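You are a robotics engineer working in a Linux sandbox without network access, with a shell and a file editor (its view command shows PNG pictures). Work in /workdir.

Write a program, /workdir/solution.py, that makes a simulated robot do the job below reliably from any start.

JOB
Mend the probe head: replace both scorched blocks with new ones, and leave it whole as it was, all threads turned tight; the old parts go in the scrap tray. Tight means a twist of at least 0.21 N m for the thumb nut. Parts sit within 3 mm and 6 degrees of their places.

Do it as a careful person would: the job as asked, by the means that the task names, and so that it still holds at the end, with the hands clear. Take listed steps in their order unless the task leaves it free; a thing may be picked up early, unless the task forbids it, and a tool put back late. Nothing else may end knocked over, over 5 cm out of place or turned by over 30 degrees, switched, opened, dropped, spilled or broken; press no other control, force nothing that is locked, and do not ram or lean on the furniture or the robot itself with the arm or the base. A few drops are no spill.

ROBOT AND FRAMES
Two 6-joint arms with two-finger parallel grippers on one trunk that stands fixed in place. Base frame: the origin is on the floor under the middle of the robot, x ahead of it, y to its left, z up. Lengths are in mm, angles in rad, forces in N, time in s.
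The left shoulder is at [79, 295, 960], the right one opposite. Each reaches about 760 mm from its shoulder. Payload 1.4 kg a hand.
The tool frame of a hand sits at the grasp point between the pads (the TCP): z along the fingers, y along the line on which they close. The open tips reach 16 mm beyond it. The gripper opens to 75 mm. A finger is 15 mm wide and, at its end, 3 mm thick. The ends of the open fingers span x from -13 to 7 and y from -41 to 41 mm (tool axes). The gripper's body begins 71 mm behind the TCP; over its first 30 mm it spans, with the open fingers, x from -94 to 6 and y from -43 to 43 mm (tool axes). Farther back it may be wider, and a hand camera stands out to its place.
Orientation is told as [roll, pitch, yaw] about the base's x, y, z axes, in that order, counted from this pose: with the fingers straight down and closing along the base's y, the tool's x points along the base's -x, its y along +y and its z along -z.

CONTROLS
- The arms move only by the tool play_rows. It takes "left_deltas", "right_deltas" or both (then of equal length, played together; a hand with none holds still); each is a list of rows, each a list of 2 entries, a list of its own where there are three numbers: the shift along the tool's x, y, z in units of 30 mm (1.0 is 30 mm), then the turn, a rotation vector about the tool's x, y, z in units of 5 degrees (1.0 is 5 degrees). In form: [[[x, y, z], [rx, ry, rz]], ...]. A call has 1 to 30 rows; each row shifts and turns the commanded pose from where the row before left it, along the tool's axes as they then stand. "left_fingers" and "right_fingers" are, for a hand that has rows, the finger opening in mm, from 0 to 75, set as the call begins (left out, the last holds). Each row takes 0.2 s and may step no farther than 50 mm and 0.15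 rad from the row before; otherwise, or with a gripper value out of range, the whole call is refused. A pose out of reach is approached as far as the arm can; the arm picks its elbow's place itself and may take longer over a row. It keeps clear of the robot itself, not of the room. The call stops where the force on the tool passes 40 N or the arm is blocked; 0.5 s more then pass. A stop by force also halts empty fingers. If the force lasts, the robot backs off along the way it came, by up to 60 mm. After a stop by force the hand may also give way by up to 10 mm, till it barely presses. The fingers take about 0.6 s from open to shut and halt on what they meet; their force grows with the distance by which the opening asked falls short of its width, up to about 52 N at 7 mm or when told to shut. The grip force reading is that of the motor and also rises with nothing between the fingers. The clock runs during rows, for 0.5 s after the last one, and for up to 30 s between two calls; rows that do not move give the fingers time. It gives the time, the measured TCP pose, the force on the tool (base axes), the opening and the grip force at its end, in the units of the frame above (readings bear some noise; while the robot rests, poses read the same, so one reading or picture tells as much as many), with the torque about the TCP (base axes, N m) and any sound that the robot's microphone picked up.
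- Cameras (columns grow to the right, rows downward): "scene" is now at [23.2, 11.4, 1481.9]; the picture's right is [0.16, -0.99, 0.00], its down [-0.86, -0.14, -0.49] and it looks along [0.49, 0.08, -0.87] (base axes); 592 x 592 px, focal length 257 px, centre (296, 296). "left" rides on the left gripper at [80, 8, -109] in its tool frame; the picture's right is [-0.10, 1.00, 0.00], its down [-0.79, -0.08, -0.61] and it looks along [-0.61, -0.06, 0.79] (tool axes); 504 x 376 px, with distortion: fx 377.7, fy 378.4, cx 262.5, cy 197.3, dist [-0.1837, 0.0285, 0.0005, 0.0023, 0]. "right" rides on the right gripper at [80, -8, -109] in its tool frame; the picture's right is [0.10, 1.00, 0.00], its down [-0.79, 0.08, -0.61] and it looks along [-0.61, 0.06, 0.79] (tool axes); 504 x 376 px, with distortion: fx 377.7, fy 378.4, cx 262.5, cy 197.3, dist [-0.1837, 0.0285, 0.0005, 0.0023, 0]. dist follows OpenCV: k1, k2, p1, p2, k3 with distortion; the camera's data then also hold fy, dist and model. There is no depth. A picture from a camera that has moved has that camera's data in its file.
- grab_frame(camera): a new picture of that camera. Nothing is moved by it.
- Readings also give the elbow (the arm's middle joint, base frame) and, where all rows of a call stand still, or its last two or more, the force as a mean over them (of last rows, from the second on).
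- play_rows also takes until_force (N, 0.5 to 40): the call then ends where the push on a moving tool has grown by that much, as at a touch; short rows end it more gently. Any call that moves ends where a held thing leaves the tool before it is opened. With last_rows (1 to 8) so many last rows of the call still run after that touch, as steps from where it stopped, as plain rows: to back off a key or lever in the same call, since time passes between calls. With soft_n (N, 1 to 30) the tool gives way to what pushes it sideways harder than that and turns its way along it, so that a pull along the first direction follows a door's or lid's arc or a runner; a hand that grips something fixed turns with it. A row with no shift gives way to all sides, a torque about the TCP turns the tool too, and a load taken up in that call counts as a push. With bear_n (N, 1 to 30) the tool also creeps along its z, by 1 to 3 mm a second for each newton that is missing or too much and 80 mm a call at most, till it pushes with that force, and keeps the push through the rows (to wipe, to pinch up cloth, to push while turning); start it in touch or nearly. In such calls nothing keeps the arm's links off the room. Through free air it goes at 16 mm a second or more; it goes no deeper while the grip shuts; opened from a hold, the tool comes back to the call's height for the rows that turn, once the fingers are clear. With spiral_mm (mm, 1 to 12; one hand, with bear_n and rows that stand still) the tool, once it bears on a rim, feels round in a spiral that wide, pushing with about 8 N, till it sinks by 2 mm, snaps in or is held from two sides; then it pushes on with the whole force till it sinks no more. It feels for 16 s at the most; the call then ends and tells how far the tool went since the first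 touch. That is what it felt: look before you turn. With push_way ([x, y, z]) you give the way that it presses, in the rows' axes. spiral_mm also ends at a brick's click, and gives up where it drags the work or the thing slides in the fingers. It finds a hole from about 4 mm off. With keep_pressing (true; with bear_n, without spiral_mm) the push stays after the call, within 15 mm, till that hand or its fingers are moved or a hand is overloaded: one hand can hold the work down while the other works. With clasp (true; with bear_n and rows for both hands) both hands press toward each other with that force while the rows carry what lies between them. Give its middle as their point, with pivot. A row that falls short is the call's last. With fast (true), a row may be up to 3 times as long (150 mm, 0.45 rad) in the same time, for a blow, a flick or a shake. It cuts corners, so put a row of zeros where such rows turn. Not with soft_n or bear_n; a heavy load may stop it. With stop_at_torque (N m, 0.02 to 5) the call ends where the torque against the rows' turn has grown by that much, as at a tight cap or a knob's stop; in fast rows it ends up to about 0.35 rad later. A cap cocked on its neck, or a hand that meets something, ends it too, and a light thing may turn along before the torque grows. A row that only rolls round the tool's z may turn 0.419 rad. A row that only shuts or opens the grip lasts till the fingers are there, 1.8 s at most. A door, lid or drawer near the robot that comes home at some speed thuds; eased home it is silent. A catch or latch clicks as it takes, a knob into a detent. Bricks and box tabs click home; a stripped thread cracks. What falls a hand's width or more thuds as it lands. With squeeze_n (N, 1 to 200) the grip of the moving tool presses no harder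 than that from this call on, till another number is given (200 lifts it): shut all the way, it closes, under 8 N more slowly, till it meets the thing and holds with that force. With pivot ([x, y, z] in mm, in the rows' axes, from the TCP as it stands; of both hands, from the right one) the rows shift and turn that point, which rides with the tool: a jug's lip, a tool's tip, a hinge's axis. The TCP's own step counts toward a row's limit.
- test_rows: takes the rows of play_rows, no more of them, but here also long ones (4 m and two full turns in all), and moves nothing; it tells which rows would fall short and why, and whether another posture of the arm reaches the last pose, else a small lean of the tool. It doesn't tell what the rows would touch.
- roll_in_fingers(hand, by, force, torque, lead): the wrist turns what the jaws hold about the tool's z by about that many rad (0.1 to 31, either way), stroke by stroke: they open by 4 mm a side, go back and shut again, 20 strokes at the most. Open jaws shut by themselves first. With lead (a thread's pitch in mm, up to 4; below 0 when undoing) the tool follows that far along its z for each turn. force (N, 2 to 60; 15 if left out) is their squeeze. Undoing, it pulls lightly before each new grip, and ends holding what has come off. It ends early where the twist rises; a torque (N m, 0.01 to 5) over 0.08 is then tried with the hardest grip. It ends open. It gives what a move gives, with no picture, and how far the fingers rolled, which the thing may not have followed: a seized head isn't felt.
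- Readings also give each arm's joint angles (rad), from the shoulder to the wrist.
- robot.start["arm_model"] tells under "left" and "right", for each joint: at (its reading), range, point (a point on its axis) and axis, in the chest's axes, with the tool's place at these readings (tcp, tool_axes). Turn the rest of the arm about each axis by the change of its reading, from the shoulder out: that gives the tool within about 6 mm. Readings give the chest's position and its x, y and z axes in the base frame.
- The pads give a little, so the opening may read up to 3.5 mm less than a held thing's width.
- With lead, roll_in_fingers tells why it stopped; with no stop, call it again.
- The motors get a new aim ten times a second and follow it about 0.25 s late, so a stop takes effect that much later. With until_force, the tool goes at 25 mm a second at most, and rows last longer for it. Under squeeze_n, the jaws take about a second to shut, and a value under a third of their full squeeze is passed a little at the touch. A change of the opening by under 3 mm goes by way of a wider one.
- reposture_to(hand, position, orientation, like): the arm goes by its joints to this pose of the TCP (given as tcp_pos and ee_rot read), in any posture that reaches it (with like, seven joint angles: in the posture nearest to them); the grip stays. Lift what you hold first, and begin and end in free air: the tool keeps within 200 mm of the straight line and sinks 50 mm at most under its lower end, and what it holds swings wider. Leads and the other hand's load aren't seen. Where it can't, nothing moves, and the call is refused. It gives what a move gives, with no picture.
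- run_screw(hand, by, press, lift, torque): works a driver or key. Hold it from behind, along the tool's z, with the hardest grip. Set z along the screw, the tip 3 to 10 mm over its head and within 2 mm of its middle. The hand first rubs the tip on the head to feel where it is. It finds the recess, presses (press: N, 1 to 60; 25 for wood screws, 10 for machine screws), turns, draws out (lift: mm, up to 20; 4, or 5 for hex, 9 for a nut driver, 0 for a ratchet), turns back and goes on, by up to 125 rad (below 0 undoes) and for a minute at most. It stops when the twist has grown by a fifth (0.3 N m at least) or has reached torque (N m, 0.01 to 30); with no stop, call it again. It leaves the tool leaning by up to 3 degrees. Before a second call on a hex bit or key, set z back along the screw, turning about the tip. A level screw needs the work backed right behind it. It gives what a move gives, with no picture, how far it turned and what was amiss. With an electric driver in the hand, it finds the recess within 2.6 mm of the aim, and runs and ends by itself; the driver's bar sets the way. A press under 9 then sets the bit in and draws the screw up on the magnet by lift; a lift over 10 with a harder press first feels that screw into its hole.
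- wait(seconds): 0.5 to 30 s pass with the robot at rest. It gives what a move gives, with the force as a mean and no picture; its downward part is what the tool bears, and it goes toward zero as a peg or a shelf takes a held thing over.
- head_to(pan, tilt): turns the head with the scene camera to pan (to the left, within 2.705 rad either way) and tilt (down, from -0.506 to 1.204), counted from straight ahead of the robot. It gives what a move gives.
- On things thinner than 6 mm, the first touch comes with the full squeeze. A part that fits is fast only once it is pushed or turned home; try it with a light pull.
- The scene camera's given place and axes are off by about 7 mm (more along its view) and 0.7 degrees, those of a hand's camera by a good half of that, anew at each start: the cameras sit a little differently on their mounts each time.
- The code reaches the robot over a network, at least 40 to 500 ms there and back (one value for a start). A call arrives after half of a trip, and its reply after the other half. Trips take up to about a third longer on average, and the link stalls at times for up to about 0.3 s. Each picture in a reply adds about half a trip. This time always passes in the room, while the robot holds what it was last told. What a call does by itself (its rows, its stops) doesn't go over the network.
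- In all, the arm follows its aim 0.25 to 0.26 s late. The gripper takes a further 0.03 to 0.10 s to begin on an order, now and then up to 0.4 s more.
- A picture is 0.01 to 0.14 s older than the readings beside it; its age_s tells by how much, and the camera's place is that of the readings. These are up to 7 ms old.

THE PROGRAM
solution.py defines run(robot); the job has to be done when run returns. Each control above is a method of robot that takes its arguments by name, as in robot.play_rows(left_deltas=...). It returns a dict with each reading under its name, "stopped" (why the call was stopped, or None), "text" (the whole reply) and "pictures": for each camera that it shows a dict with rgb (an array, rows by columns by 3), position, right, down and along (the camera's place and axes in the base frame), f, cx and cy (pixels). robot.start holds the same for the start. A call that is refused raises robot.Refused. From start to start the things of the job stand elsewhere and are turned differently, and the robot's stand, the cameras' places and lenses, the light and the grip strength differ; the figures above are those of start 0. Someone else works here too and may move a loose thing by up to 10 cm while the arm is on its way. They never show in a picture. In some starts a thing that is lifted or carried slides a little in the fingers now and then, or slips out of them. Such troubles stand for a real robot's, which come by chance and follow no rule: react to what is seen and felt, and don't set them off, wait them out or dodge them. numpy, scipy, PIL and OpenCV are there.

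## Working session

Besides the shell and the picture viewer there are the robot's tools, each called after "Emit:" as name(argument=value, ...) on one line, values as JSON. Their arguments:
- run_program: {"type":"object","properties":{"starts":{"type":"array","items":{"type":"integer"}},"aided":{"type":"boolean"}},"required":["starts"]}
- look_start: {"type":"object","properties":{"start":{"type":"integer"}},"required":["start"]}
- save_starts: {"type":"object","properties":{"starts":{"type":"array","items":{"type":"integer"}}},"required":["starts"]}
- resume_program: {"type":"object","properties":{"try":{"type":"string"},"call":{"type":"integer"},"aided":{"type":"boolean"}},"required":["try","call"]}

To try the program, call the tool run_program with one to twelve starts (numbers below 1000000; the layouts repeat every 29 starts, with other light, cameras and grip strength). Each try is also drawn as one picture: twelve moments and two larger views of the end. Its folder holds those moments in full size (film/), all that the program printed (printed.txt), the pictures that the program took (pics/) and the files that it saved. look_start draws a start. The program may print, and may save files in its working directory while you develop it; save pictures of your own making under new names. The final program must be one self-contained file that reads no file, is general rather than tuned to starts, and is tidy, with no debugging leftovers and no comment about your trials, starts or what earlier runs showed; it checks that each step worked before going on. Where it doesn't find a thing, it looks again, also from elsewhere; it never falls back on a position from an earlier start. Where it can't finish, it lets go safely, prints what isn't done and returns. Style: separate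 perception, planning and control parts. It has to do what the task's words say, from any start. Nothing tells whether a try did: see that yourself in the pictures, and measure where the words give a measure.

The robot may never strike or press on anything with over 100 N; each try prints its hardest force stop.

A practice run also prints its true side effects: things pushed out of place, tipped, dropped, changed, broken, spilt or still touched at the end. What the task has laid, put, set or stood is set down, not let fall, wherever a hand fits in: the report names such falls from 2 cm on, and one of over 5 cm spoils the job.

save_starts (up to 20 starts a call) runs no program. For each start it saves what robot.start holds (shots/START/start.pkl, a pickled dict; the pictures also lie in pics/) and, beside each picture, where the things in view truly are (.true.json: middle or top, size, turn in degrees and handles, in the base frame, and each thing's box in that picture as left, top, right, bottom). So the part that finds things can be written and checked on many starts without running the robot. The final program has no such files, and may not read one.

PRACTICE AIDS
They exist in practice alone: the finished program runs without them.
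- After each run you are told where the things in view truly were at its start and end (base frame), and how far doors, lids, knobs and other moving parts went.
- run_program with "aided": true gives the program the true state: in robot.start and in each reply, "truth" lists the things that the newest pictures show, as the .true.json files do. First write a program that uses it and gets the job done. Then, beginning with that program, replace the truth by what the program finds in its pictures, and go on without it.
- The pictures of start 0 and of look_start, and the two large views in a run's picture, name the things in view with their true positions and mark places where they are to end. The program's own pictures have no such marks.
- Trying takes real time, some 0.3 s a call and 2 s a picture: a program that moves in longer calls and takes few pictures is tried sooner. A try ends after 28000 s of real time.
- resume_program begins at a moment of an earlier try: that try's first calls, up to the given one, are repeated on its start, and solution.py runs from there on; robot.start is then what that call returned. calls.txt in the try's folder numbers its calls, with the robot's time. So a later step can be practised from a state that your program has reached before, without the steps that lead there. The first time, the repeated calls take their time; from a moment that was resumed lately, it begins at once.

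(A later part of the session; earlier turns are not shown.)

Emit:
run_program(starts=[0,8,23,2], aided=true)

```text
start 0: the program ran to its end; ended at 309 s after 139 calls; force stops 0; side effects: none; picture: runs/013_start0/film.png
truly, at the start (base frame, mm): guard plate middle [460.0, 35.0, 757.0], turned -45.0 degrees; probe block middle [592.0, -173.0, 743.0], turned 57.0 degrees; probe block middle [446.0, 49.0, 747.0], turned -45.0 degrees; probe block middle [622.0, -98.0, 743.0], turned 129.0 degrees; probe block middle [500.0, -5.0, 747.0], turned -45.0 degrees; thumb nut middle [393.0, 102.0, 769.0], turned -45.0 degrees; thumb nut middle [526.0, -31.0, 769.0], turned -45.0 degrees; scorched block middle [419.0, 76.0, 747.0], turned -45.0 degrees; scorched block middle [473.0, 22.0, 747.0], turned -45.0 degrees; scrap tray top [353.0, 265.0, 724.0], turned -43.0 degrees; scrap tray middle [353.0, 265.0, 735.0], turned -43.0 degrees; green spares tray middle [609.0, -146.0, 728.0], turned -33.0 degrees
truly, at the end (base frame, mm): guard plate middle [523.0, 141.0, 724.0], turned -45.0 degrees; probe block middle [592.0, -173.0, 743.0], turned 57.0 degrees; probe block middle [446.0, 49.0, 747.0], turned -45.0 degrees; probe block middle [622.0, -98.0, 743.0], turned 129.0 degrees; probe block middle [500.0, -5.0, 747.0], turned -45.0 degrees; thumb nut middle [287.0, 141.0, 728.0], turned 128.0 degrees; thumb nut middle [428.0, -121.0, 728.0], turned 69.0 degrees; scorched block middle [419.0, 76.0, 747.0], turned -45.0 degrees; scorched block middle [473.0, 22.0, 747.0], turned -45.0 degrees; scrap tray top [353.0, 265.0, 724.0], turned -43.0 degrees; green spares tray middle [609.0, -146.0, 728.0], turned -33.0 degrees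; scrap tray middle [353.0, 265.0, 735.0], turned -43.0 degrees; leaflet middle [739.0, 143.0, 853.0], turned -49.0 degrees
truly, parts that move: mailer right outer wall turns from 90 (shut) to 0 (open) degrees: 0 at the start, 0 to 0 on the way, 0 at the end; mailer right back ear turns from 90 (shut) to 0 (open) degrees: 0 at the start, 0 to 0 on the way, 0 at the end; mailer right front ear turns from 90 (shut) to 0 (open) degrees: -0 at the start, -0 to -0 on the way, -0 at the end; mailer right lid wing turns from 90 (shut) to 0 (open) degrees: 0 at the start, 0 to 0 on the way, 0 at the end

start 8: the program crashed; ended at 345 s after 126 calls; force stops 0; side effects: ph nut1 is still touched; picture: runs/013_start8/film.png
truly, at the start (base frame, mm): guard plate middle [495.0, 71.0, 757.0], turned -45.0 degrees; probe block middle [642.0, -172.0, 743.0], turned 66.0 degrees; probe block middle [482.0, 84.0, 747.0], turned -45.0 degrees; probe block middle [645.0, -116.0, 743.0], turned 136.0 degrees; probe block middle [535.0, 30.0, 747.0], turned -45.0 degrees; thumb nut middle [429.0, 137.0, 769.0], turned -45.0 degrees; thumb nut middle [561.0, 4.0, 769.0], turned -45.0 degrees; scorched block middle [455.0, 111.0, 747.0], turned -45.0 degrees; scorched block middle [508.0, 57.0, 747.0], turned -45.0 degrees; scrap tray top [290.0, 207.0, 724.0], turned -33.0 degrees; scrap tray middle [290.0, 207.0, 735.0], turned -33.0 degrees; leaflet middle [602.0, 233.0, 853.0], turned -47.0 degrees; green spares tray middle [655.0, -142.0, 728.0], turned -24.0 degrees
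truly, at the end (base frame, mm): guard plate middle [495.0, 71.0, 757.0], turned -45.0 degrees; probe block middle [642.0, -172.0, 743.0], turned 66.0 degrees; probe block middle [645.0, -116.0, 743.0], turned 136.0 degrees; probe block middle [535.0, 30.0, 747.0], turned -45.0 degrees; thumb nut middle [348.0, 48.0, 728.0], turned -39.0 degrees; thumb nut middle [546.0, 12.0, 775.0], turned 128.0 degrees; scorched block middle [508.0, 57.0, 747.0], turned -45.0 degrees; scrap tray top [290.0, 207.0, 724.0], turned -33.0 degrees; green spares tray middle [655.0, -142.0, 728.0], turned -24.0 degrees; leaflet middle [602.0, 233.0, 853.0], turned -47.0 degrees; scrap tray middle [290.0, 207.0, 735.0], turned -33.0 degrees
truly, parts that move: mailer right inner wall turns from 90 (shut) to 0 (open) degrees: 0 at the start, 0 to 0 on the way, 0 at the end; mailer right wall top turns from 90 (shut) to 0 (open) degrees: 0 at the start, 0 to 0 on the way, 0 at the end; mailer right outer wall turns from 90 (shut) to 0 (open) degrees: 0 at the start, 0 to 0 on the way, 0 at the end; mailer right back ear turns from 90 (shut) to 0 (open) degrees: 0 at the start, 0 to 0 on the way, 0 at the end; mailer right lid wing turns from 90 (shut) to 0 (open) degrees: 0 at the start, 0 to 0 on the way, 0 at the end
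Traceback (most recent call last):
  File "solution.py", line 8, in run
    J.unscrew(n);keep(J,n.name)
    ~~~~~~~~~^^^
  File "/workdir/src/i_skills.py", line 417, in unscrew
    raise Trouble(f"the fingers have lost the {nut.name}")
dl.Trouble: the fingers have lost the right nut

start 23: the program crashed; ended at 231 s after 119 calls; force stops 0; side effects: ph guard is still touched; picture: runs/013_start23/film.png
truly, at the start (base frame, mm): guard plate middle [300.0, -300.0, 757.0], turned -90.0 degrees; probe block middle [239.0, -489.0, 743.0], turned -11.0 degrees; probe block middle [300.0, -281.0, 747.0], turned -90.0 degrees; probe block middle [297.0, -471.0, 743.0], turned 3.0 degrees; probe block middle [300.0, -357.0, 747.0], turned -90.0 degrees; thumb nut middle [300.0, -206.0, 769.0], turned -90.0 degrees; thumb nut middle [300.0, -394.0, 769.0], turned -90.0 degrees; scorched block middle [300.0, -243.0, 747.0], turned -90.0 degrees; scorched block middle [300.0, -319.0, 747.0], turned -90.0 degrees; scrap tray top [263.0, -48.0, 724.0], turned -79.0 degrees; scrap tray middle [263.0, -48.0, 735.0], turned -79.0 degrees; leaflet middle [545.0, -338.0, 853.0], turned -76.0 degrees; green spares tray middle [271.0, -495.0, 728.0], turned -101.0 degrees; fuse carton middle [230.0, 185.0, 728.0], turned -95.0 degrees; screw carton middle [330.0, 188.0, 728.0], turned -87.0 degrees; mailer right inner wall middle [290.0, 296.0, 721.0], turned to 0.0 degrees (shut 90.0, open 0.0)
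truly, at the end (base frame, mm): guard plate middle [301.0, -300.0, 780.0], turned -90.0 degrees; probe block middle [239.0, -489.0, 743.0], turned -11.0 degrees; probe block middle [300.0, -281.0, 747.0], turned -90.0 degrees; probe block middle [297.0, -471.0, 743.0], turned 3.0 degrees; probe block middle [300.0, -357.0, 747.0], turned -90.0 degrees; thumb nut middle [412.0, -94.0, 728.0], turned 85.0 degrees; thumb nut middle [406.0, -406.0, 728.0], turned 7.0 degrees; scorched block middle [300.0, -243.0, 747.0], turned -90.0 degrees; scorched block middle [300.0, -319.0, 747.0], turned -90.0 degrees; scrap tray top [263.0, -48.0, 724.0], turned -79.0 degrees; green spares tray middle [271.0, -495.0, 728.0], turned -101.0 degrees; leaflet middle [548.0, -335.0, 853.0], turned -75.0 degrees; scrap tray middle [263.0, -48.0, 735.0], turned -79.0 degrees; mailer right front ear middle [198.0, 373.0, 721.0], turned to -0.0 degrees (shut 90.0, open 0.0); mailer right wall top middle [290.0, 330.0, 721.0], turned to 0.0 degrees (shut 90.0, open 0.0); mailer right outer wall middle [290.0, 365.0, 721.0], turned to 0.0 degrees (shut 90.0, open 0.0)
truly, parts that move: mailer right inner wall turns from 90 (shut) to 0 (open) degrees: 0 at the start, 0 to 0 on the way, 0 at the end; mailer right front ear turns from 90 (shut) to 0 (open) degrees: -0 at the start, -0 to -0 on the way, -0 at the end; mailer right wall top turns from 90 (shut) to 0 (open) degrees: 0 at the start, 0 to 0 on the way, 0 at the end; mailer right outer wall turns from 90 (shut) to 0 (open) degrees: 0 at the start, 0 to 0 on the way, 0 at the end; mailer front wall turns from 90 (shut) to 0 (open) degrees: 0 at the start, 0 to 0 on the way, 0 at the end
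Traceback (most recent call last):
  File "solution.py", line 9, in run
    J.remove_plate();keep(J,'plate')
    ~~~~~~~~~~~~~~^^
  File "/workdir/src/j_job.py", line 27, in remove_plate
    self.set_aside(arm, near)
    ~~~~~~~~~~~~~~^^^^^^^^^^^
  File "/workdir/src/i_skills.py", line 310, in set_aside
    self.put_down(arm, lambda: self.bench_spots(part, near), is_bare)
    ~~~~~~~~~~~~~^^^^^^^^^^^^^^^^^^^^^^^^^^^^^^^^^^^^^^^^^^^^^^^^^^^^
  File "/workdir/src/i_skills.py", line 279, in put_down
    self.travel(arm, shifted(place, UP * 18) @ inverse(arm.hold))
    ~~~~~~~~~~~^^^^^^^^^^^^^^^^^^^^^^^^^^^^^^^^^^^^^^^^^^^^^^^^^^
  File "/workdir/src/i_skills.py", line 34, in travel
    self.go(arm, goal, fingers)
    ~~~~~~~^^^^^^^^^^^^^^^^^^^^
  File "/workdir/src/i_skills.py", line 40, in go
    raise Trouble(f"there is no free way for the {arm.side} hand")
dl.Trouble: there is no free way for the right hand

start 2: the program crashed; ended at 253 s after 114 calls; force stops 0; side effects: ph guard is still touched; picture: runs/013_start2/film.png
truly, at the start (base frame, mm): guard plate middle [500.0, -50.0, 757.0], turned -90.0 degrees; probe block middle [477.0, -320.0, 743.0], turned 7.0 degrees; probe block middle [541.0, -312.0, 743.0], turned 13.0 degrees; probe block middle [500.0, -107.0, 747.0], turned -90.0 degrees; thumb nut middle [500.0, 44.0, 769.0], turned -90.0 degrees; thumb nut middle [500.0, -144.0, 769.0], turned -90.0 degrees; scorched block middle [500.0, 7.0, 747.0], turned -90.0 degrees; scorched block middle [500.0, -69.0, 747.0], turned -90.0 degrees; scrap tray top [562.0, 153.0, 724.0], turned -100.0 degrees; scrap tray middle [562.0, 153.0, 735.0], turned -100.0 degrees; green spares tray middle [509.0, -316.0, 728.0], turned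 -83.0 degrees; fuse carton middle [430.0, 435.0, 728.0], turned -95.0 degrees; screw carton middle [530.0, 438.0, 728.0], turned -87.0 degrees
truly, at the end (base frame, mm): guard plate middle [500.0, -50.0, 778.0], turned -90.0 degrees; probe block middle [477.0, -320.0, 743.0], turned 7.0 degrees; probe block middle [500.0, -31.0, 747.0], turned -90.0 degrees; probe block middle [541.0, -312.0, 743.0], turned 13.0 degrees; probe block middle [500.0, -107.0, 747.0], turned -90.0 degrees; thumb nut middle [381.0, 69.0, 728.0], turned -38.0 degrees; thumb nut middle [380.0, -140.0, 728.0], turned -42.0 degrees; scorched block middle [500.0, 7.0, 747.0], turned -90.0 degrees; scorched block middle [500.0, -69.0, 747.0], turned -90.0 degrees; scrap tray top [562.0, 153.0, 724.0], turned -100.0 degrees; scrap tray middle [562.0, 153.0, 735.0], turned -100.0 degrees; leaflet middle [716.0, -173.0, 853.0], turned -87.0 degrees; green spares tray middle [509.0, -316.0, 728.0], turned -83.0 degrees
truly, parts that move: mailer right front ear turns from 90 (shut) to 0 (open) degrees: -0 at the start, -0 to -0 on the way, -0 at the end; mailer right inner wall turns from 90 (shut) to 0 (open) degrees: 0 at the start, 0 to 0 on the way, 0 at the end
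Traceback (most recent call last):
  File "solution.py", line 9, in run
    J.remove_plate();keep(J,'plate')
    ~~~~~~~~~~~~~~^^
  File "/workdir/src/j_job.py", line 27, in remove_plate
    self.set_aside(arm, near)
    ~~~~~~~~~~~~~~^^^^^^^^^^^
  File "/workdir/src/i_skills.py", line 310, in set_aside
    self.put_down(arm, lambda: self.bench_spots(part, near), is_bare)
    ~~~~~~~~~~~~~^^^^^^^^^^^^^^^^^^^^^^^^^^^^^^^^^^^^^^^^^^^^^^^^^^^^
  File "/workdir/src/i_skills.py", line 290, in put_down
    raise Trouble(f"there is no place to set the {part.name} down")
dl.Trouble: there is no place to set the guard plate down
```

```bash
cd /workdir; cut -c1-210 runs/013_start0/trace.txt | sed 's/follow<//; s/<unscrew//' | head -120
```

```text
[1] t=2.5 l draw_in<survey<take_stock n=9 f=None tcp [204.9 336.6 990.8] lag [ 0.8 -0.4 -0.8] [-0.2 -0.1  0. ] F [-2.0, -1.0, -1.8] Tz -0.03 w 75.1  
[2] t=5.8 r draw_in<survey<take_stock n=13 f=None tcp [ 205.1 -338.4  990.2] lag [ 0.5  2.  -0.2] [-0.  -0.1 -0.3] F [-1.5, 0.8, -2.0] Tz 0.03 w 75.1  
CHECKPOINT stock call 4
[5] t=12.7 l go<travel<calibrate<ready_strokes n=13 f=75.0 tcp [ 10.6 -15.  189.7] lag [-1.8  0.2 -2.6] [-0.2  0.6  0.2] F [-3.9, 1.8, -0.3] Tz -0.05 w 75.1  
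[6] LOOK l calibrate<ready_strokes fixed=True [10.2 -5.5 -0.5] [ 0.15  0.19 -2.44]
[7] t=16.4 l go<travel<calibrate<ready_strokes n=11 f=75.0 tcp [-15.7 -18.4 126.3] lag [ 0.3  2.1 -0.1] [ 0.2 -0.3 -0.5] F [-4.6, 2.2, -0.1] Tz 0.05 w 75.1  
[8] LOOK l calibrate<ready_strokes fixed=True [ 3.6  1.8 -0.3] [0.18 0.14 0.44]
[9] t=19.0 l go<travel<straddle n=6 f=41.0 tcp [-96.   -2.9  85.5] lag [ 2.8 -0.   2.5] [-0.3 -0.6  0.4] F [2.3, -1.6, -0.3] Tz -0.01 w 41.1  
[10] LOOK l straddle fixed=True [-2.6 -2.1 -0.8] [ 0.33  0.27 -0.09]
[11] t=23.2 l go<travel<straddle n=17 f=41.0 tcp [-95.4   1.6  87.2] lag [-0.8 -1.4  0.8] [ 0.1  0.  -0.1] F [0.0, -0.4, 0.6] Tz -0.02 w 41.1  
[12] LOOK l straddle fixed=True [-0.4  0.9  0.6] [0.04 0.09 0.07]
[13] t=26.6 l go<travel<straddle n=13 f=41.0 tcp [-95.9   1.8  86.6] lag [ 0.8 -1.9  1.4] [-0.1 -0.3 -0.1] F [2.7, -0.8, -1.5] Tz 0.05 w 41.1  
[14] LOOK l straddle fixed=True [-0.9  2.3 -1.2] [0.1  0.46 0.15]
[15] t=27.6 l move<straddle n=1 f=None tcp [-95.    1.8  78.5] lag [ 0.2 -1.3 -0.5] [ 0.1 -0.4  0. ] F [-0.3, 0.0, 1.3] Tz 0.05 w 41.1  
[16] t=28.8 l move<straddle n=3 f=None tcp [-94.3   1.8  65.4] lag [-0.3 -0.8 -1.4] [ 0.1 -0.4  0. ] F [-0.5, 0.0, 0.8] Tz 0.0 w 41.1  
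[17] t=29.6 l nudge<settle<straddle n=1 f=None tcp [-94.    1.5  63.2] lag [-0.6 -1.1 -0.5] [ 0.3 -0.5  0. ] F [1.1, 0.4, -0.2] Tz 0.01 w 41.1  
[18] t=32.1 l swing n=9 f=20.0 tcp [-95.   -0.2  64.1] lag [ 0.2 -1.2  0.6] [-0.2 -0.3  1. ] F [1.3, 0.4, -0.4] Tz -0.08 w 28.9  
[19] t=34.8 l swing n=9 f=41.0 tcp [-95.8   1.   63.9] lag [ 1.3 -1.3  0.7] [-0.2 -0.4 -0.1] F [2.9, -1.6, -0.8] Tz 0.02 w 41.1  
[20] t=37.4 l swing n=9 f=20.0 tcp [-95.   -0.2  64.4] lag [ 0.1 -1.2  0.8] [-0.1  0.2  0.1] F [4.1, -2.2, 3.2] Tz -0.04 w 28.9  
[21] t=40.0 l swing n=9 f=41.0 tcp [-95.8   1.8  64.2] lag [ 0.7 -1.8  1.1] [-0.2 -0.4  0. ] F [1.6, -0.5, -0.4] Tz 0.04 w 41.1  
[22] t=42.7 l swing n=9 f=20.0 tcp [-94.7   0.   65.1] lag [-0.2 -1.2  0.8] [-0.2 -0.1  0.8] F [2.1, -0.8, 0.1] Tz -0.07 w 28.9  
[23] t=45.3 l swing n=9 f=41.0 tcp [-95.7   0.6  64.1] lag [ 1.5 -0.9  1.8] [-0.  -0.5 -0.2] F [2.1, -0.5, -1.3] Tz 0.01 w 41.1  
[24] t=47.9 l swing n=9 f=20.0 tcp [-94.5  -1.   64.8] lag [ 0.4 -0.3  1.7] [-0.3  0.3  0.6] F [3.8, -0.9, 0.2] Tz -0.05 w 28.9  
[25] t=50.3 l swing n=9 f=41.0 tcp [-95.7   0.1  65.9] lag [ 1.9 -0.6  0.6] [-0.2 -0.3 -0.1] F [1.8, -2.7, -1.5] Tz -0.01 w 41.1  
[26] t=52.9 l swing n=9 f=20.0 tcp [-94.1  -0.8  66.1] lag [-0.1 -0.2  1. ] [-0.4  0.2  0.6] F [2.0, -0.3, 2.2] Tz -0.05 w 28.9  
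[27] t=55.5 l swing n=9 f=41.0 tcp [-95.9   0.2  66.6] lag [ 1.9 -0.8  0.5] [-0.1 -0.3 -0.1] F [1.9, -2.6, -0.4] Tz 0.0 w 41.1  
[28] t=58.1 l swing n=9 f=20.0 tcp [-94.4   1.   67.3] lag [-1.1 -1.7  0.5] [-0.3  0.2  0.6] F [3.0, -1.2, 0.0] Tz -0.06 w 28.9  
[29] t=60.7 l swing n=9 f=41.0 tcp [-94.9  -0.3  66.6] lag [1.6 0.3 1.2] [-0.1 -0.3  0. ] F [1.8, -1.6, -0.9] Tz 0.0 w 41.1  
[30] t=63.3 l swing n=9 f=20.0 tcp [-94.3   0.1  67.5] lag [-0.5 -0.9  0.9] [-0.2  0.1  0.6] F [3.4, -0.3, -0.2] Tz -0.02 w 28.9  
[31] t=65.9 l swing n=9 f=41.0 tcp [-95.9   0.9  67.7] lag [ 1.5 -1.3  0.7] [-0.1 -0.5 -0. ] F [1.4, -2.5, -1.4] Tz 0.02 w 41.1  
[32] t=68.5 l swing n=9 f=20.0 tcp [-94.5  -0.4  68.6] lag [-0.1 -0.7  0.4] [-0.2  0.3  0.6] F [4.0, -1.5, -0.4] Tz -0.03 w 28.9  
[33] t=71.0 l swing n=9 f=41.0 tcp [-95.1   0.2  69.2] lag [ 1.4 -0.3 -0.2] [-0.1 -0.1 -0.3] F [2.2, -2.1, 0.0] Tz 0.01 w 41.1  
[34] t=73.8 l swing n=9 f=20.0 tcp [-94.9   0.3  69.3] lag [-0.3 -1.5  0.3] [-0.2 -0.2  0.5] F [0.3, -0.9, -0.5] Tz -0.07 w 28.9  
[35] t=76.4 l swing n=9 f=41.0 tcp [-95.9   0.6  70.5] lag [ 1.7 -1.1 -0.8] [ 0.1 -0.1 -0.2] F [2.3, -2.3, -0.1] Tz 0.03 w 41.1  
[36] t=79.0 l swing n=9 f=20.0 tcp [-94.1  -0.5  71.2] lag [-0.3 -0.4 -1. ] [-0.2  0.1  0.4] F [4.7, -1.6, 0.6] Tz -0.06 w 28.9  
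[37] t=81.8 l swing n=9 f=41.0 tcp [-94.9   0.6  70.6] lag [ 1.  -0.4 -0.3] [ 0.  -0.2 -0.2] F [2.2, -1.9, -1.0] Tz 0.03 w 40.7  
[38] t=84.4 l swing n=9 f=20.0 tcp [-94.8   0.1  71.5] lag [-0.2 -1.3 -0.6] [-0.4  0.3  0.6] F [2.2, -1.4, 1.5] Tz -0.03 w 28.9  
[39] t=85.4 l nudge<comes_up n=2 f=None tcp [-95.   -0.4  72.4] lag [ 0.3 -1.1  4. ] [-0.4  0.1  0.6] F [0.0, -0.2, -7.5] Tz 0.02 w 28.9  
[40] t=86.2 l nudge<comes_up n=1 f=None tcp [-94.9  -0.4  71.3] lag [ 0.2 -1.  -0.4] [-0.4  0.3  0.6] F [4.0, -1.6, 0.2] Tz -0.04 w 28.9  
[41] t=88.6 l swing n=9 f=41.0 tcp [-95.8  -0.1  71.3] lag [ 2.1 -0.5 -0.5] [-0.1 -0.1 -0.1] F [1.5, -1.3, -0.4] Tz 0.03 w 40.7  
[42] t=91.4 l swing n=9 f=20.0 tcp [-94.5  -0.1  72.8] lag [-0.3 -1.  -1.3] [-0.3  0.4  0.4] F [5.6, -2.0, -1.3] Tz -0.07 w 28.9  
[43] t=92.4 l nudge<comes_up n=2 f=None tcp [-95.2   0.9  73.8] lag [-0.5 -2.2  3.2] [-0.3  0.4  0.2] F [4.0, -2.8, -8.3] Tz -0.01 w 28.9  
[44] t=93.2 l nudge<comes_up n=1 f=None tcp [-95.    0.6  72.4] lag [-0.5 -1.8 -0.9] [-0.3  0.4  0.2] F [-1.4, 0.2, 0.2] Tz -0.04 w 28.9  
[45] t=95.8 l swing n=9 f=41.0 tcp [-95.8   1.   72.2] lag [ 1.3 -1.4 -0.7] [-0.1 -0.3 -0.2] F [1.6, -2.0, -0.8] Tz 0.05 w 40.7  
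[46] t=98.4 l swing n=9 f=20.0 tcp [-94.9   0.4  72.4] lag [-0.4 -1.6 -0.3] [-0.   0.3  0.4] F [1.1, -0.3, -1.0] Tz -0.01 w 28.9  
[47] t=99.3 l nudge<comes_up n=2 f=None tcp [-95.3   0.2  76.7] lag [ 0.1 -1.8  0.9] [-0.   0.3  0.4] F [1.9, -0.1, -2.0] Tz -0.01 w 28.9  
[48] t=100.3 l nudge<comes_up n=2 f=None tcp [-95.5  -0.1  83.8] lag [ 0.4 -1.8  0.7] [-0.1  0.2  0.4] F [0.1, 0.0, -2.5] Tz -0.04 w 28.9  
[49] t=102.9 l go<travel<put_down<set_aside n=9 f=None tcp [-195.4  -47.9   43.5] lag [ 0.5 -0.1 -2.3] [-0.2 -0.1  0.4] F [-0.7, 0.7, 0.6] Tz -0.05 w 28.9 load [-195.5  -48.2   20.3] 
[50] LOOK l put_down<set_aside fixed=True [ 1.6 -0.5  0.2] [ 0.15 -0.21  0.07]
[51] t=104.0 l move<put_down<set_aside n=2 f=None tcp [-195.3  -47.9   29. ] lag [ 0.5  0.1 -1. ] [-0.3  0.3  0.3] F [0.8, 1.1, 0.2] Tz -0.01 w 28.9 load [-195.3  -48.3    6. ] 
[52] t=105.2 l nudge<put_down<set_aside n=3 f=None tcp [-196.4  -46.2   22.6] lag [ 0.1 -1.8 -3.1] [-0.   0.2  0. ] F [0.5, 0.7, 4.2] Tz 0.04 w 28.9 load [-196.3  -46.7   -0.4] 
[53] t=106.2 l set_fingers<let_go<put_down<set_aside n=1 f=37.9 tcp [-196.   -47.3   22.4] lag [ 0.6 -0.8 -2.9] [-0.1  0.1  0.1] F [-0.8, 1.1, 0.7] Tz -0.02 w 37.7  
[54] t=107.4 l nudge<let_go<put_down<set_aside n=3 f=None tcp [-196.6  -48.2   45.8] lag [ 1.4 -0.8 -0.5] [-0.1  0.1  0.2] F [0.5, 0.7, -1.3] Tz -0.01 w 37.7  
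CHECKPOINT left nut call 54
[55] t=110.3 l go<park<travel<calibrate<ready_strokes n=10 f=None tcp [-409.6   34.7  271. ] lag [ 1.2 -4.  -1. ] [-0.2  0.2 -0.2] F [1.1, 0.2, 1.3] Tz 0.02 w 37.7  
[56] t=113.7 r go<travel<calibrate<ready_strokes n=14 f=75.0 tcp [ 15.   -9.  186.1] lag [0.2 0.3 1.2] [ 0.3  0.9 -0.2] F [-4.7, -1.2, -0.2] Tz 0.01 w 75.1  
[57] LOOK r calibrate<ready_strokes fixed=True [ 11.2 -14.7  -4.5] [-1.28  2.46  1.59]
[59] t=122.1 r go<travel<calibrate<ready_strokes n=32 f=75.0 tcp [  1.7   0.7 128.2] lag [ 1.1 -1.   1. ] [-0.1 -0.7  0.2] F [2.7, 2.1, -0.4] Tz 0.01 w 75.1  
[60] LOOK r calibrate<ready_strokes fixed=True [ 2.8 -5.3 -5.3] [-0.73  0.89 -0.27]
[61] t=125.2 r go<travel<straddle n=8 f=41.0 tcp [101.6  -3.4  89.8] lag [-1.2  0.4 -1.2] [ 0.2  0.4 -0.4] F [-4.8, -1.4, 0.6] Tz 0.0 w 41.1  
[62] LOOK r straddle fixed=True [-0.9 -0.5  1. ] [-0.07  0.43 -0.11]
[63] t=128.4 r go<travel<straddle n=11 f=41.0 tcp [90.4 -9.1 87.1] lag [2.2 0.2 1.8] [ 0.2 -0.6 -0.2] F [-1.9, -1.9, -0.3] Tz 0.02 w 41.1  
[64] LOOK r straddle fixed=True [1.9 0.7 0.5] [ 0.27  0.05 -0.17]
[65] t=131.4 r go<travel<straddle n=11 f=41.0 tcp [86.3  1.1 90.2] lag [-0.5 -0.6 -1.7] [-0.4  0.1 -0.3] F [-5.0, -2.5, -0.2] Tz 0.01 w 41.1  
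[66] LOOK r straddle fixed=True [-0.  -0.8  1. ] [ 0.34 -0.35  0.13]
[67] t=132.5 r move<straddle n=1 f=None tcp [89.9  1.6 80.2] lag [-1.3 -0.7 -1.5] [-0.4  0.2 -0.1] F [-4.3, -3.9, 0.7] Tz 0.0 w 41.1  
[68] t=133.6 r move<straddle n=2 f=None tcp [89.2 -0.9 64.4] lag [0.9 0.5 0.5] [-0.1 -0.5 -0.1] F [1.3, 1.7, -1.0] Tz -0.03 w 41.1  
[69] t=136.6 r swing n=11 f=20.0 tcp [101.1  -0.7  67.3] lag [-3.4  1.1 -2.2] [0.5 1.1 0.4] F [-5.3, -1.8, 1.1] Tz 0.0 w 29.2  
[70] t=139.6 r swing n=11 f=41.0 tcp [89.9  2.7 68.5] lag [-2.  -1.5 -3.4] [-0.7  0.6 -0.1] F [-3.3, -2.2, 1.8] Tz 0.03 w 41.1  
[71] t=142.8 r swing n=11 f=20.0 tcp [99.7 -3.2 63.1] lag [-0.8  1.8  2.8] [0.9 0.2 0.2] F [-7.0, -2.7, 0.4] Tz -0.06 w 27.0  
[72] t=145.8 r swing n=11 f=41.0 tcp [89.9  8.1 72.1] lag [-5.7 -5.3 -6.8] [-1.1  1.5 -0.1] F [-3.1, -1.0, 7.2] Tz 0.05 w 41.1  
[73] t=148.8 r swing n=11 f=20.0 tcp [101.4  -2.6  64. ] lag [-2.4  2.7  2.3] [0.5 0.7 0.3] F [-4.3, -2.3, 1.7] Tz -0.04 w 28.5  
[74] t=152.7 r swing n=11 f=41.0 tcp [89.9  0.4 66.2] lag [-0.5  0.1  0.2] [-0.2  0.1 -0.3] F [-2.4, -2.1, 7.9] Tz 0.01 w 40.7  
[75] t=155.6 r swing n=11 f=20.0 tcp [101.9  -1.4  63.6] lag [-3.6  2.1  3.2] [0.5 0.7 0.2] F [-4.0, -1.7, 0.7] Tz -0.05 w 28.9  
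[76] t=158.6 r swing n=11 f=41.0 tcp [90.4  3.9 69.7] lag [-3.2 -2.  -3. ] [-0.8  0.6  0.1] F [-0.9, -0.7, 9.4] Tz 0.07 w 41.1  
[77] t=166.2 r swing n=11 f=20.0 tcp [101.8  -3.5  62.1] lag [-2.   3.5  5.2] [ 1.4  1.  -0.2] F [-5.1, -1.7, 0.7] Tz -0.07 w 27.4  
[78] t=169.2 r swing n=11 f=41.0 tcp [86.7 -0.9 65.4] lag [ 2.7 -1.3  2.1] [ 0.  -0.4 -0.1] F [-4.9, -3.0, 1.2] Tz 0.06 w 41.1  
[79] t=172.9 r swing n=11 f=20.0 tcp [101.8  -6.   62.5] lag [-0.3  5.3  5.5] [1.3 0.2 0.6] F [-4.8, -3.0, 0.1] Tz -0.05 w 27.0  
[80] t=176.3 r swing n=11 f=41.0 tcp [90.3  5.6 71.3] lag [-4.3 -3.3 -3.7] [-0.7  1.   0.2] F [-1.4, -1.2, 8.2] Tz 0.08 w 41.1  
[81] t=183.9 r swing n=11 f=20.0 tcp [100.5   0.2  64.6] lag [-3.7 -0.   3.7] [ 0.2  0.8 -0.4] F [-5.7, 0.0, 0.6] Tz -0.07 w 27.4  
[82] t=187.3 r swing n=11 f=41.0 tcp [87.   0.5 68.1] lag [ 1.6 -2.   0.3] [-0.3 -0.   0.1] F [-2.9, -1.5, 4.2] Tz 0.07 w 41.4  
[83] t=190.6 r swing n=11 f=20.0 tcp [101.4  -6.1  61.5] lag [-0.   5.1  7.7] [ 1.4  0.  -0.1] F [5.6, 3.0, -0.3] Tz -0.01 w 28.1  
[84] t=194.0 r swing n=11 f=41.0 tcp [88.6  0.7 67.9] lag [ 0.2 -1.   1.1] [-0.5 -0.2 -0.2] F [-3.0, -0.5, 5.5] Tz 0.06 w 41.4  
[85] t=197.3 r swing n=11 f=20.0 tcp [101.7  -6.3  60.9] lag [-0.   5.3  8.8] [ 1.8  0.2 -0. ] F [0.9, 0.0, -4.5] Tz 0.0 w 29.2  
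[86] t=201.1 r swing n=11 f=41.0 tcp [85.6 -6.3 63.9] lag [7.2 1.8 6.1] [ 0.6 -1.5 -0.2] F [-4.1, -2.5, -0.4] Tz 0.02 w 41.1  
[87] t=204.1 r swing n=11 f=20.0 tcp [105.3  -1.8  69.9] lag [-5.7  4.8  0. ] [1.4 1.2 0.4] F [-3.7, -1.1, 0.4] Tz -0.07 w 27.0  
[88] t=207.1 r swing n=11 f=41.0 tcp [92.6  0.8 70.7] lag [-2.6  1.8 -0.8] [0.  0.6 0. ] F [-3.6, -2.4, 0.3] Tz 0.02 w 41.1  
[89] t=210.2 r swing n=11 f=20.0 tcp [101.4  -3.4  68. ] lag [-1.8  3.1  2.5] [0.9 0.4 0.2] F [-5.0, -0.7, -4.5] Tz -0.06 w 27.0  
[90] t=213.4 r swing n=11 f=41.0 tcp [93.2  5.7 74.2] lag [-6.6 -1.2 -4. ] [-0.6  0.9  0.1] F [-1.2, 0.2, 1.4] Tz -0.01 w 41.4  
[91] t=221.1 r swing n=11 f=20.0 tcp [102.6  -7.5  62.4] lag [0.2 6.8 8.9] [ 2.5  0.6 -0.1] F [-5.6, -2.5, -2.2] Tz -0.02 w 27.0  
[92] t=224.1 r swing n=11 f=41.0 tcp [88.2  1.  71. ] lag [ 0.3 -1.5  0. ] [-0.4  0.2 -0.1] F [-2.1, -1.2, 0.1] Tz 0.04 w 41.4  
[93] t=227.1 r swing n=11 f=20.0 tcp [103.3  -4.1  68.2] lag [-2.6  5.   3.4] [ 1.5  1.1 -0.1] F [-4.7, -2.5, 1.1] Tz -0.03 w 27.0  
[94] t=228.1 r nudge<comes_up n=2 f=None tcp [102.2  -6.6  66.6] lag [-0.2  5.9 10.7] [ 2.   0.3 -0.2] F [-7.1, -4.0, -5.1] Tz -0.02 w 27.0  
[95] t=228.8 r nudge<comes_up n=1 f=None tcp [102.1  -6.1  66.2] lag [-0.4  5.5  5.6] [ 1.9  0.3 -0.2] F [3.4, 1.4, 0.7] Tz 0.02 w 27.0  
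[96] t=231.8 r swing n=11 f=41.0 tcp [86.7  4.3 74.1] lag [-0.9 -4.9 -2.8] [-0.7  0.7  0.2] F [-1.3, -1.2, 0.9] Tz 0.02 w 41.4  
[97] t=234.8 r swing n=11 f=20.0 tcp [103.9  -4.4  69. ] lag [-2.9  5.6  3.1] [1.5 0.9 0.2] F [-3.8, -1.1, 0.4] Tz -0.05 w 28.5  
[98] t=235.8 r nudge<comes_up n=2 f=None tcp [103.8  -7.4  67.6] lag [-0.8  7.7 10.3] [1.9 0.2 0. ] F [-2.0, -0.8, -6.4] Tz -0.04 w 28.5  
[99] t=236.6 r nudge<comes_up n=1 f=None tcp [104.2  -7.8  66.5] lag [-0.8  8.2  5.9] [1.9 0.2 0.1] F [7.0, 3.7, 0.5] Tz -0.01 w 28.5  
[100] t=240.1 r swing n=11 f=41.0 tcp [88.  -1.3 69.8] lag [ 2.  -0.   2.4] [-0.4 -0.3  0.1] F [-3.5, -2.0, 0.8] Tz 0.06 w 41.4  
[101] t=243.5 r swing n=11 f=20.0 tcp [103.3   0.1  75.8] lag [-5.6  2.1 -3.4] [ 0.6  1.2 -0.2] F [-1.2, -0.9, 3.3] Tz -0.06 w 28.5  
[102] t=244.5 r nudge<comes_up n=2 f=None tcp [101.3  -6.8  74.5] lag [0.6 5.6 3.9] [ 1.4 -0.2 -0.3] F [5.7, 3.7, 0.2] Tz -0.03 w 28.5  
[103] t=245.3 r nudge<comes_up n=1 f=None tcp [100.8  -6.   72.7] lag [0.4 4.6 0.1] [ 1.3 -0.1 -0.3] F [3.4, 2.4, 2.4] Tz 0.0 w 28.5  
[104] t=248.8 r swing n=11 f=41.0 tcp [89.9  1.6 74. ] lag [-1.4 -0.7 -1.4] [-0.4  0.3 -0. ] F [-1.6, 0.0, 1.3] Tz -0.01 w 41.4  
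[105] t=252.1 r swing n=11 f=20.0 tcp [100.  -15.9  69.2] lag [ 7.8 11.1  4.6] [ 2.2 -1.7  0.2] F [5.1, 2.8, -1.6] Tz 0.0 w 27.4  
[106] t=253.1 r nudge<comes_up n=2 f=None tcp [100.5 -13.6  77.5] lag [5.9 9.9 1.7] [ 2.  -1.4  0.3] F [-4.9, -2.7, -1.1] Tz -0.03 w 27.4  
[107] t=254.1 r nudge<comes_up n=2 f=None tcp [101.  -12.5  85.8] lag [4.9 9.6 0.4] [ 2.  -1.2  0.2] F [-6.0, -2.3, -0.2] Tz -0.01 w 27.4  
[108] t=257.4 r go<travel<put_down<set_aside n=13 f=None tcp [  88.1 -138.2   40.3] lag [ 4.4  2.4 -2.4] [ 0.4 -1.2 -0.2] F [1.0, 0.4, -0.2] Tz 0.01 w 27.4 load [  88.2 -125.2   20.5] 
[109] LOOK r put_down<set_aside fixed=True [ 1.9  3.7 -0.4] [ 0.19 -0.02  0.13]
[110] t=258.6 r move<put_down<set_aside n=2 f=None tcp [  86.9 -137.4   25. ] lag [ 6.5  1.7 -0.5] [ 0.4 -1.3 -0.3] F [-1.6, -1.2, 0.0] Tz 0.02 w 27.4 load [  86.2 -126.2    5.7] 
[111] t=259.8 r nudge<put_down<set_aside n=3 f=None tcp [  87.2 -136.8   17. ] lag [ 5.8  1.4 -1.1] [ 0.4 -1.2 -0.3] F [-0.7, -0.6, 0.4] Tz 0.02 w 27.4 load [  86.6 -125.6   -2.3] 
[112] t=260.8 r set_fingers<let_go<put_down<set_aside n=1 f=36.4 tcp [  85.7 -137.    17. ] lag [ 7.   0.5 -0.9] [ 0.2 -1.7  0.1] F [-0.9, 0.5, 1.7] Tz 0.01 w 36.3  
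[113] t=262.0 r nudge<let_go<put_down<set_aside n=3 f=None tcp [  86.4 -136.9   40.5] lag [6.5 1.2 1.7] [ 0.2 -1.5  0.1] F [0.2, -0.1, -1.8] Tz 0.03 w 36.3  
CHECKPOINT right nut call 113
[114] t=265.8 r go<park<travel<pick<remove_plate n=14 f=None tcp [  67.9 -445.4  268.8] lag [0.3 0.6 1.2] [ 0.2 -0.1 -0.2] F [-0.8, 0.9, -1.7] Tz 0.04 w 36.3  
[115] t=269.2 l go<travel<pick<remove_plate n=14 f=64.0 tcp [-2.4 -5.8 91.4] lag [ 2.2  6.  -3.1] [ 0.1  0.3 -0.3] F [-4.8, 2.8, 0.1] Tz -0.01 w 63.6  
[116] LOOK l pick<remove_plate fixed=True [-0.9 -1.1  0.6] [-0.11  0.32 -0.07]
[117] t=270.7 l move<take<pick<remove_plate n=2 f=64.0 tcp [-2.3 -4.2 62.6] lag [ 3.4  3.6 -1.9] [ 0.1 -0.1  0. ] F [3.2, -2.1, -1.4] Tz 0.01 w 63.6  
[118] t=271.5 l nudge<settle<take<pick<remove_plate n=1 f=None tcp [-3.3  1.3 62.2] lag [ 3.2  2.1 -3.2] [ 0.1 -0.2 -0.1] F [-3.0, 1.2, 0.8] Tz 0.05 w 63.6  
[119] t=272.5 l nudge<take<pick<remove_plate n=2 f=None tcp [-2.8  2.2 53.1] lag [ 2.2  2.  -4.2] [ 0.2 -0.1 -0.1] F [-0.9, 0.1, 1.0] Tz 0.05 w 63.6  
[120] t=273.3 l nudge<settle<take<pick<remove_plate n=1 f=None tcp [-2.7  1.4 51.1] lag [ 1.9  1.4 -2.6] [ 0.2 -0.  -0.1] F [-3.2, 1.8, 0.5] Tz -0.01 w 63.6  
```

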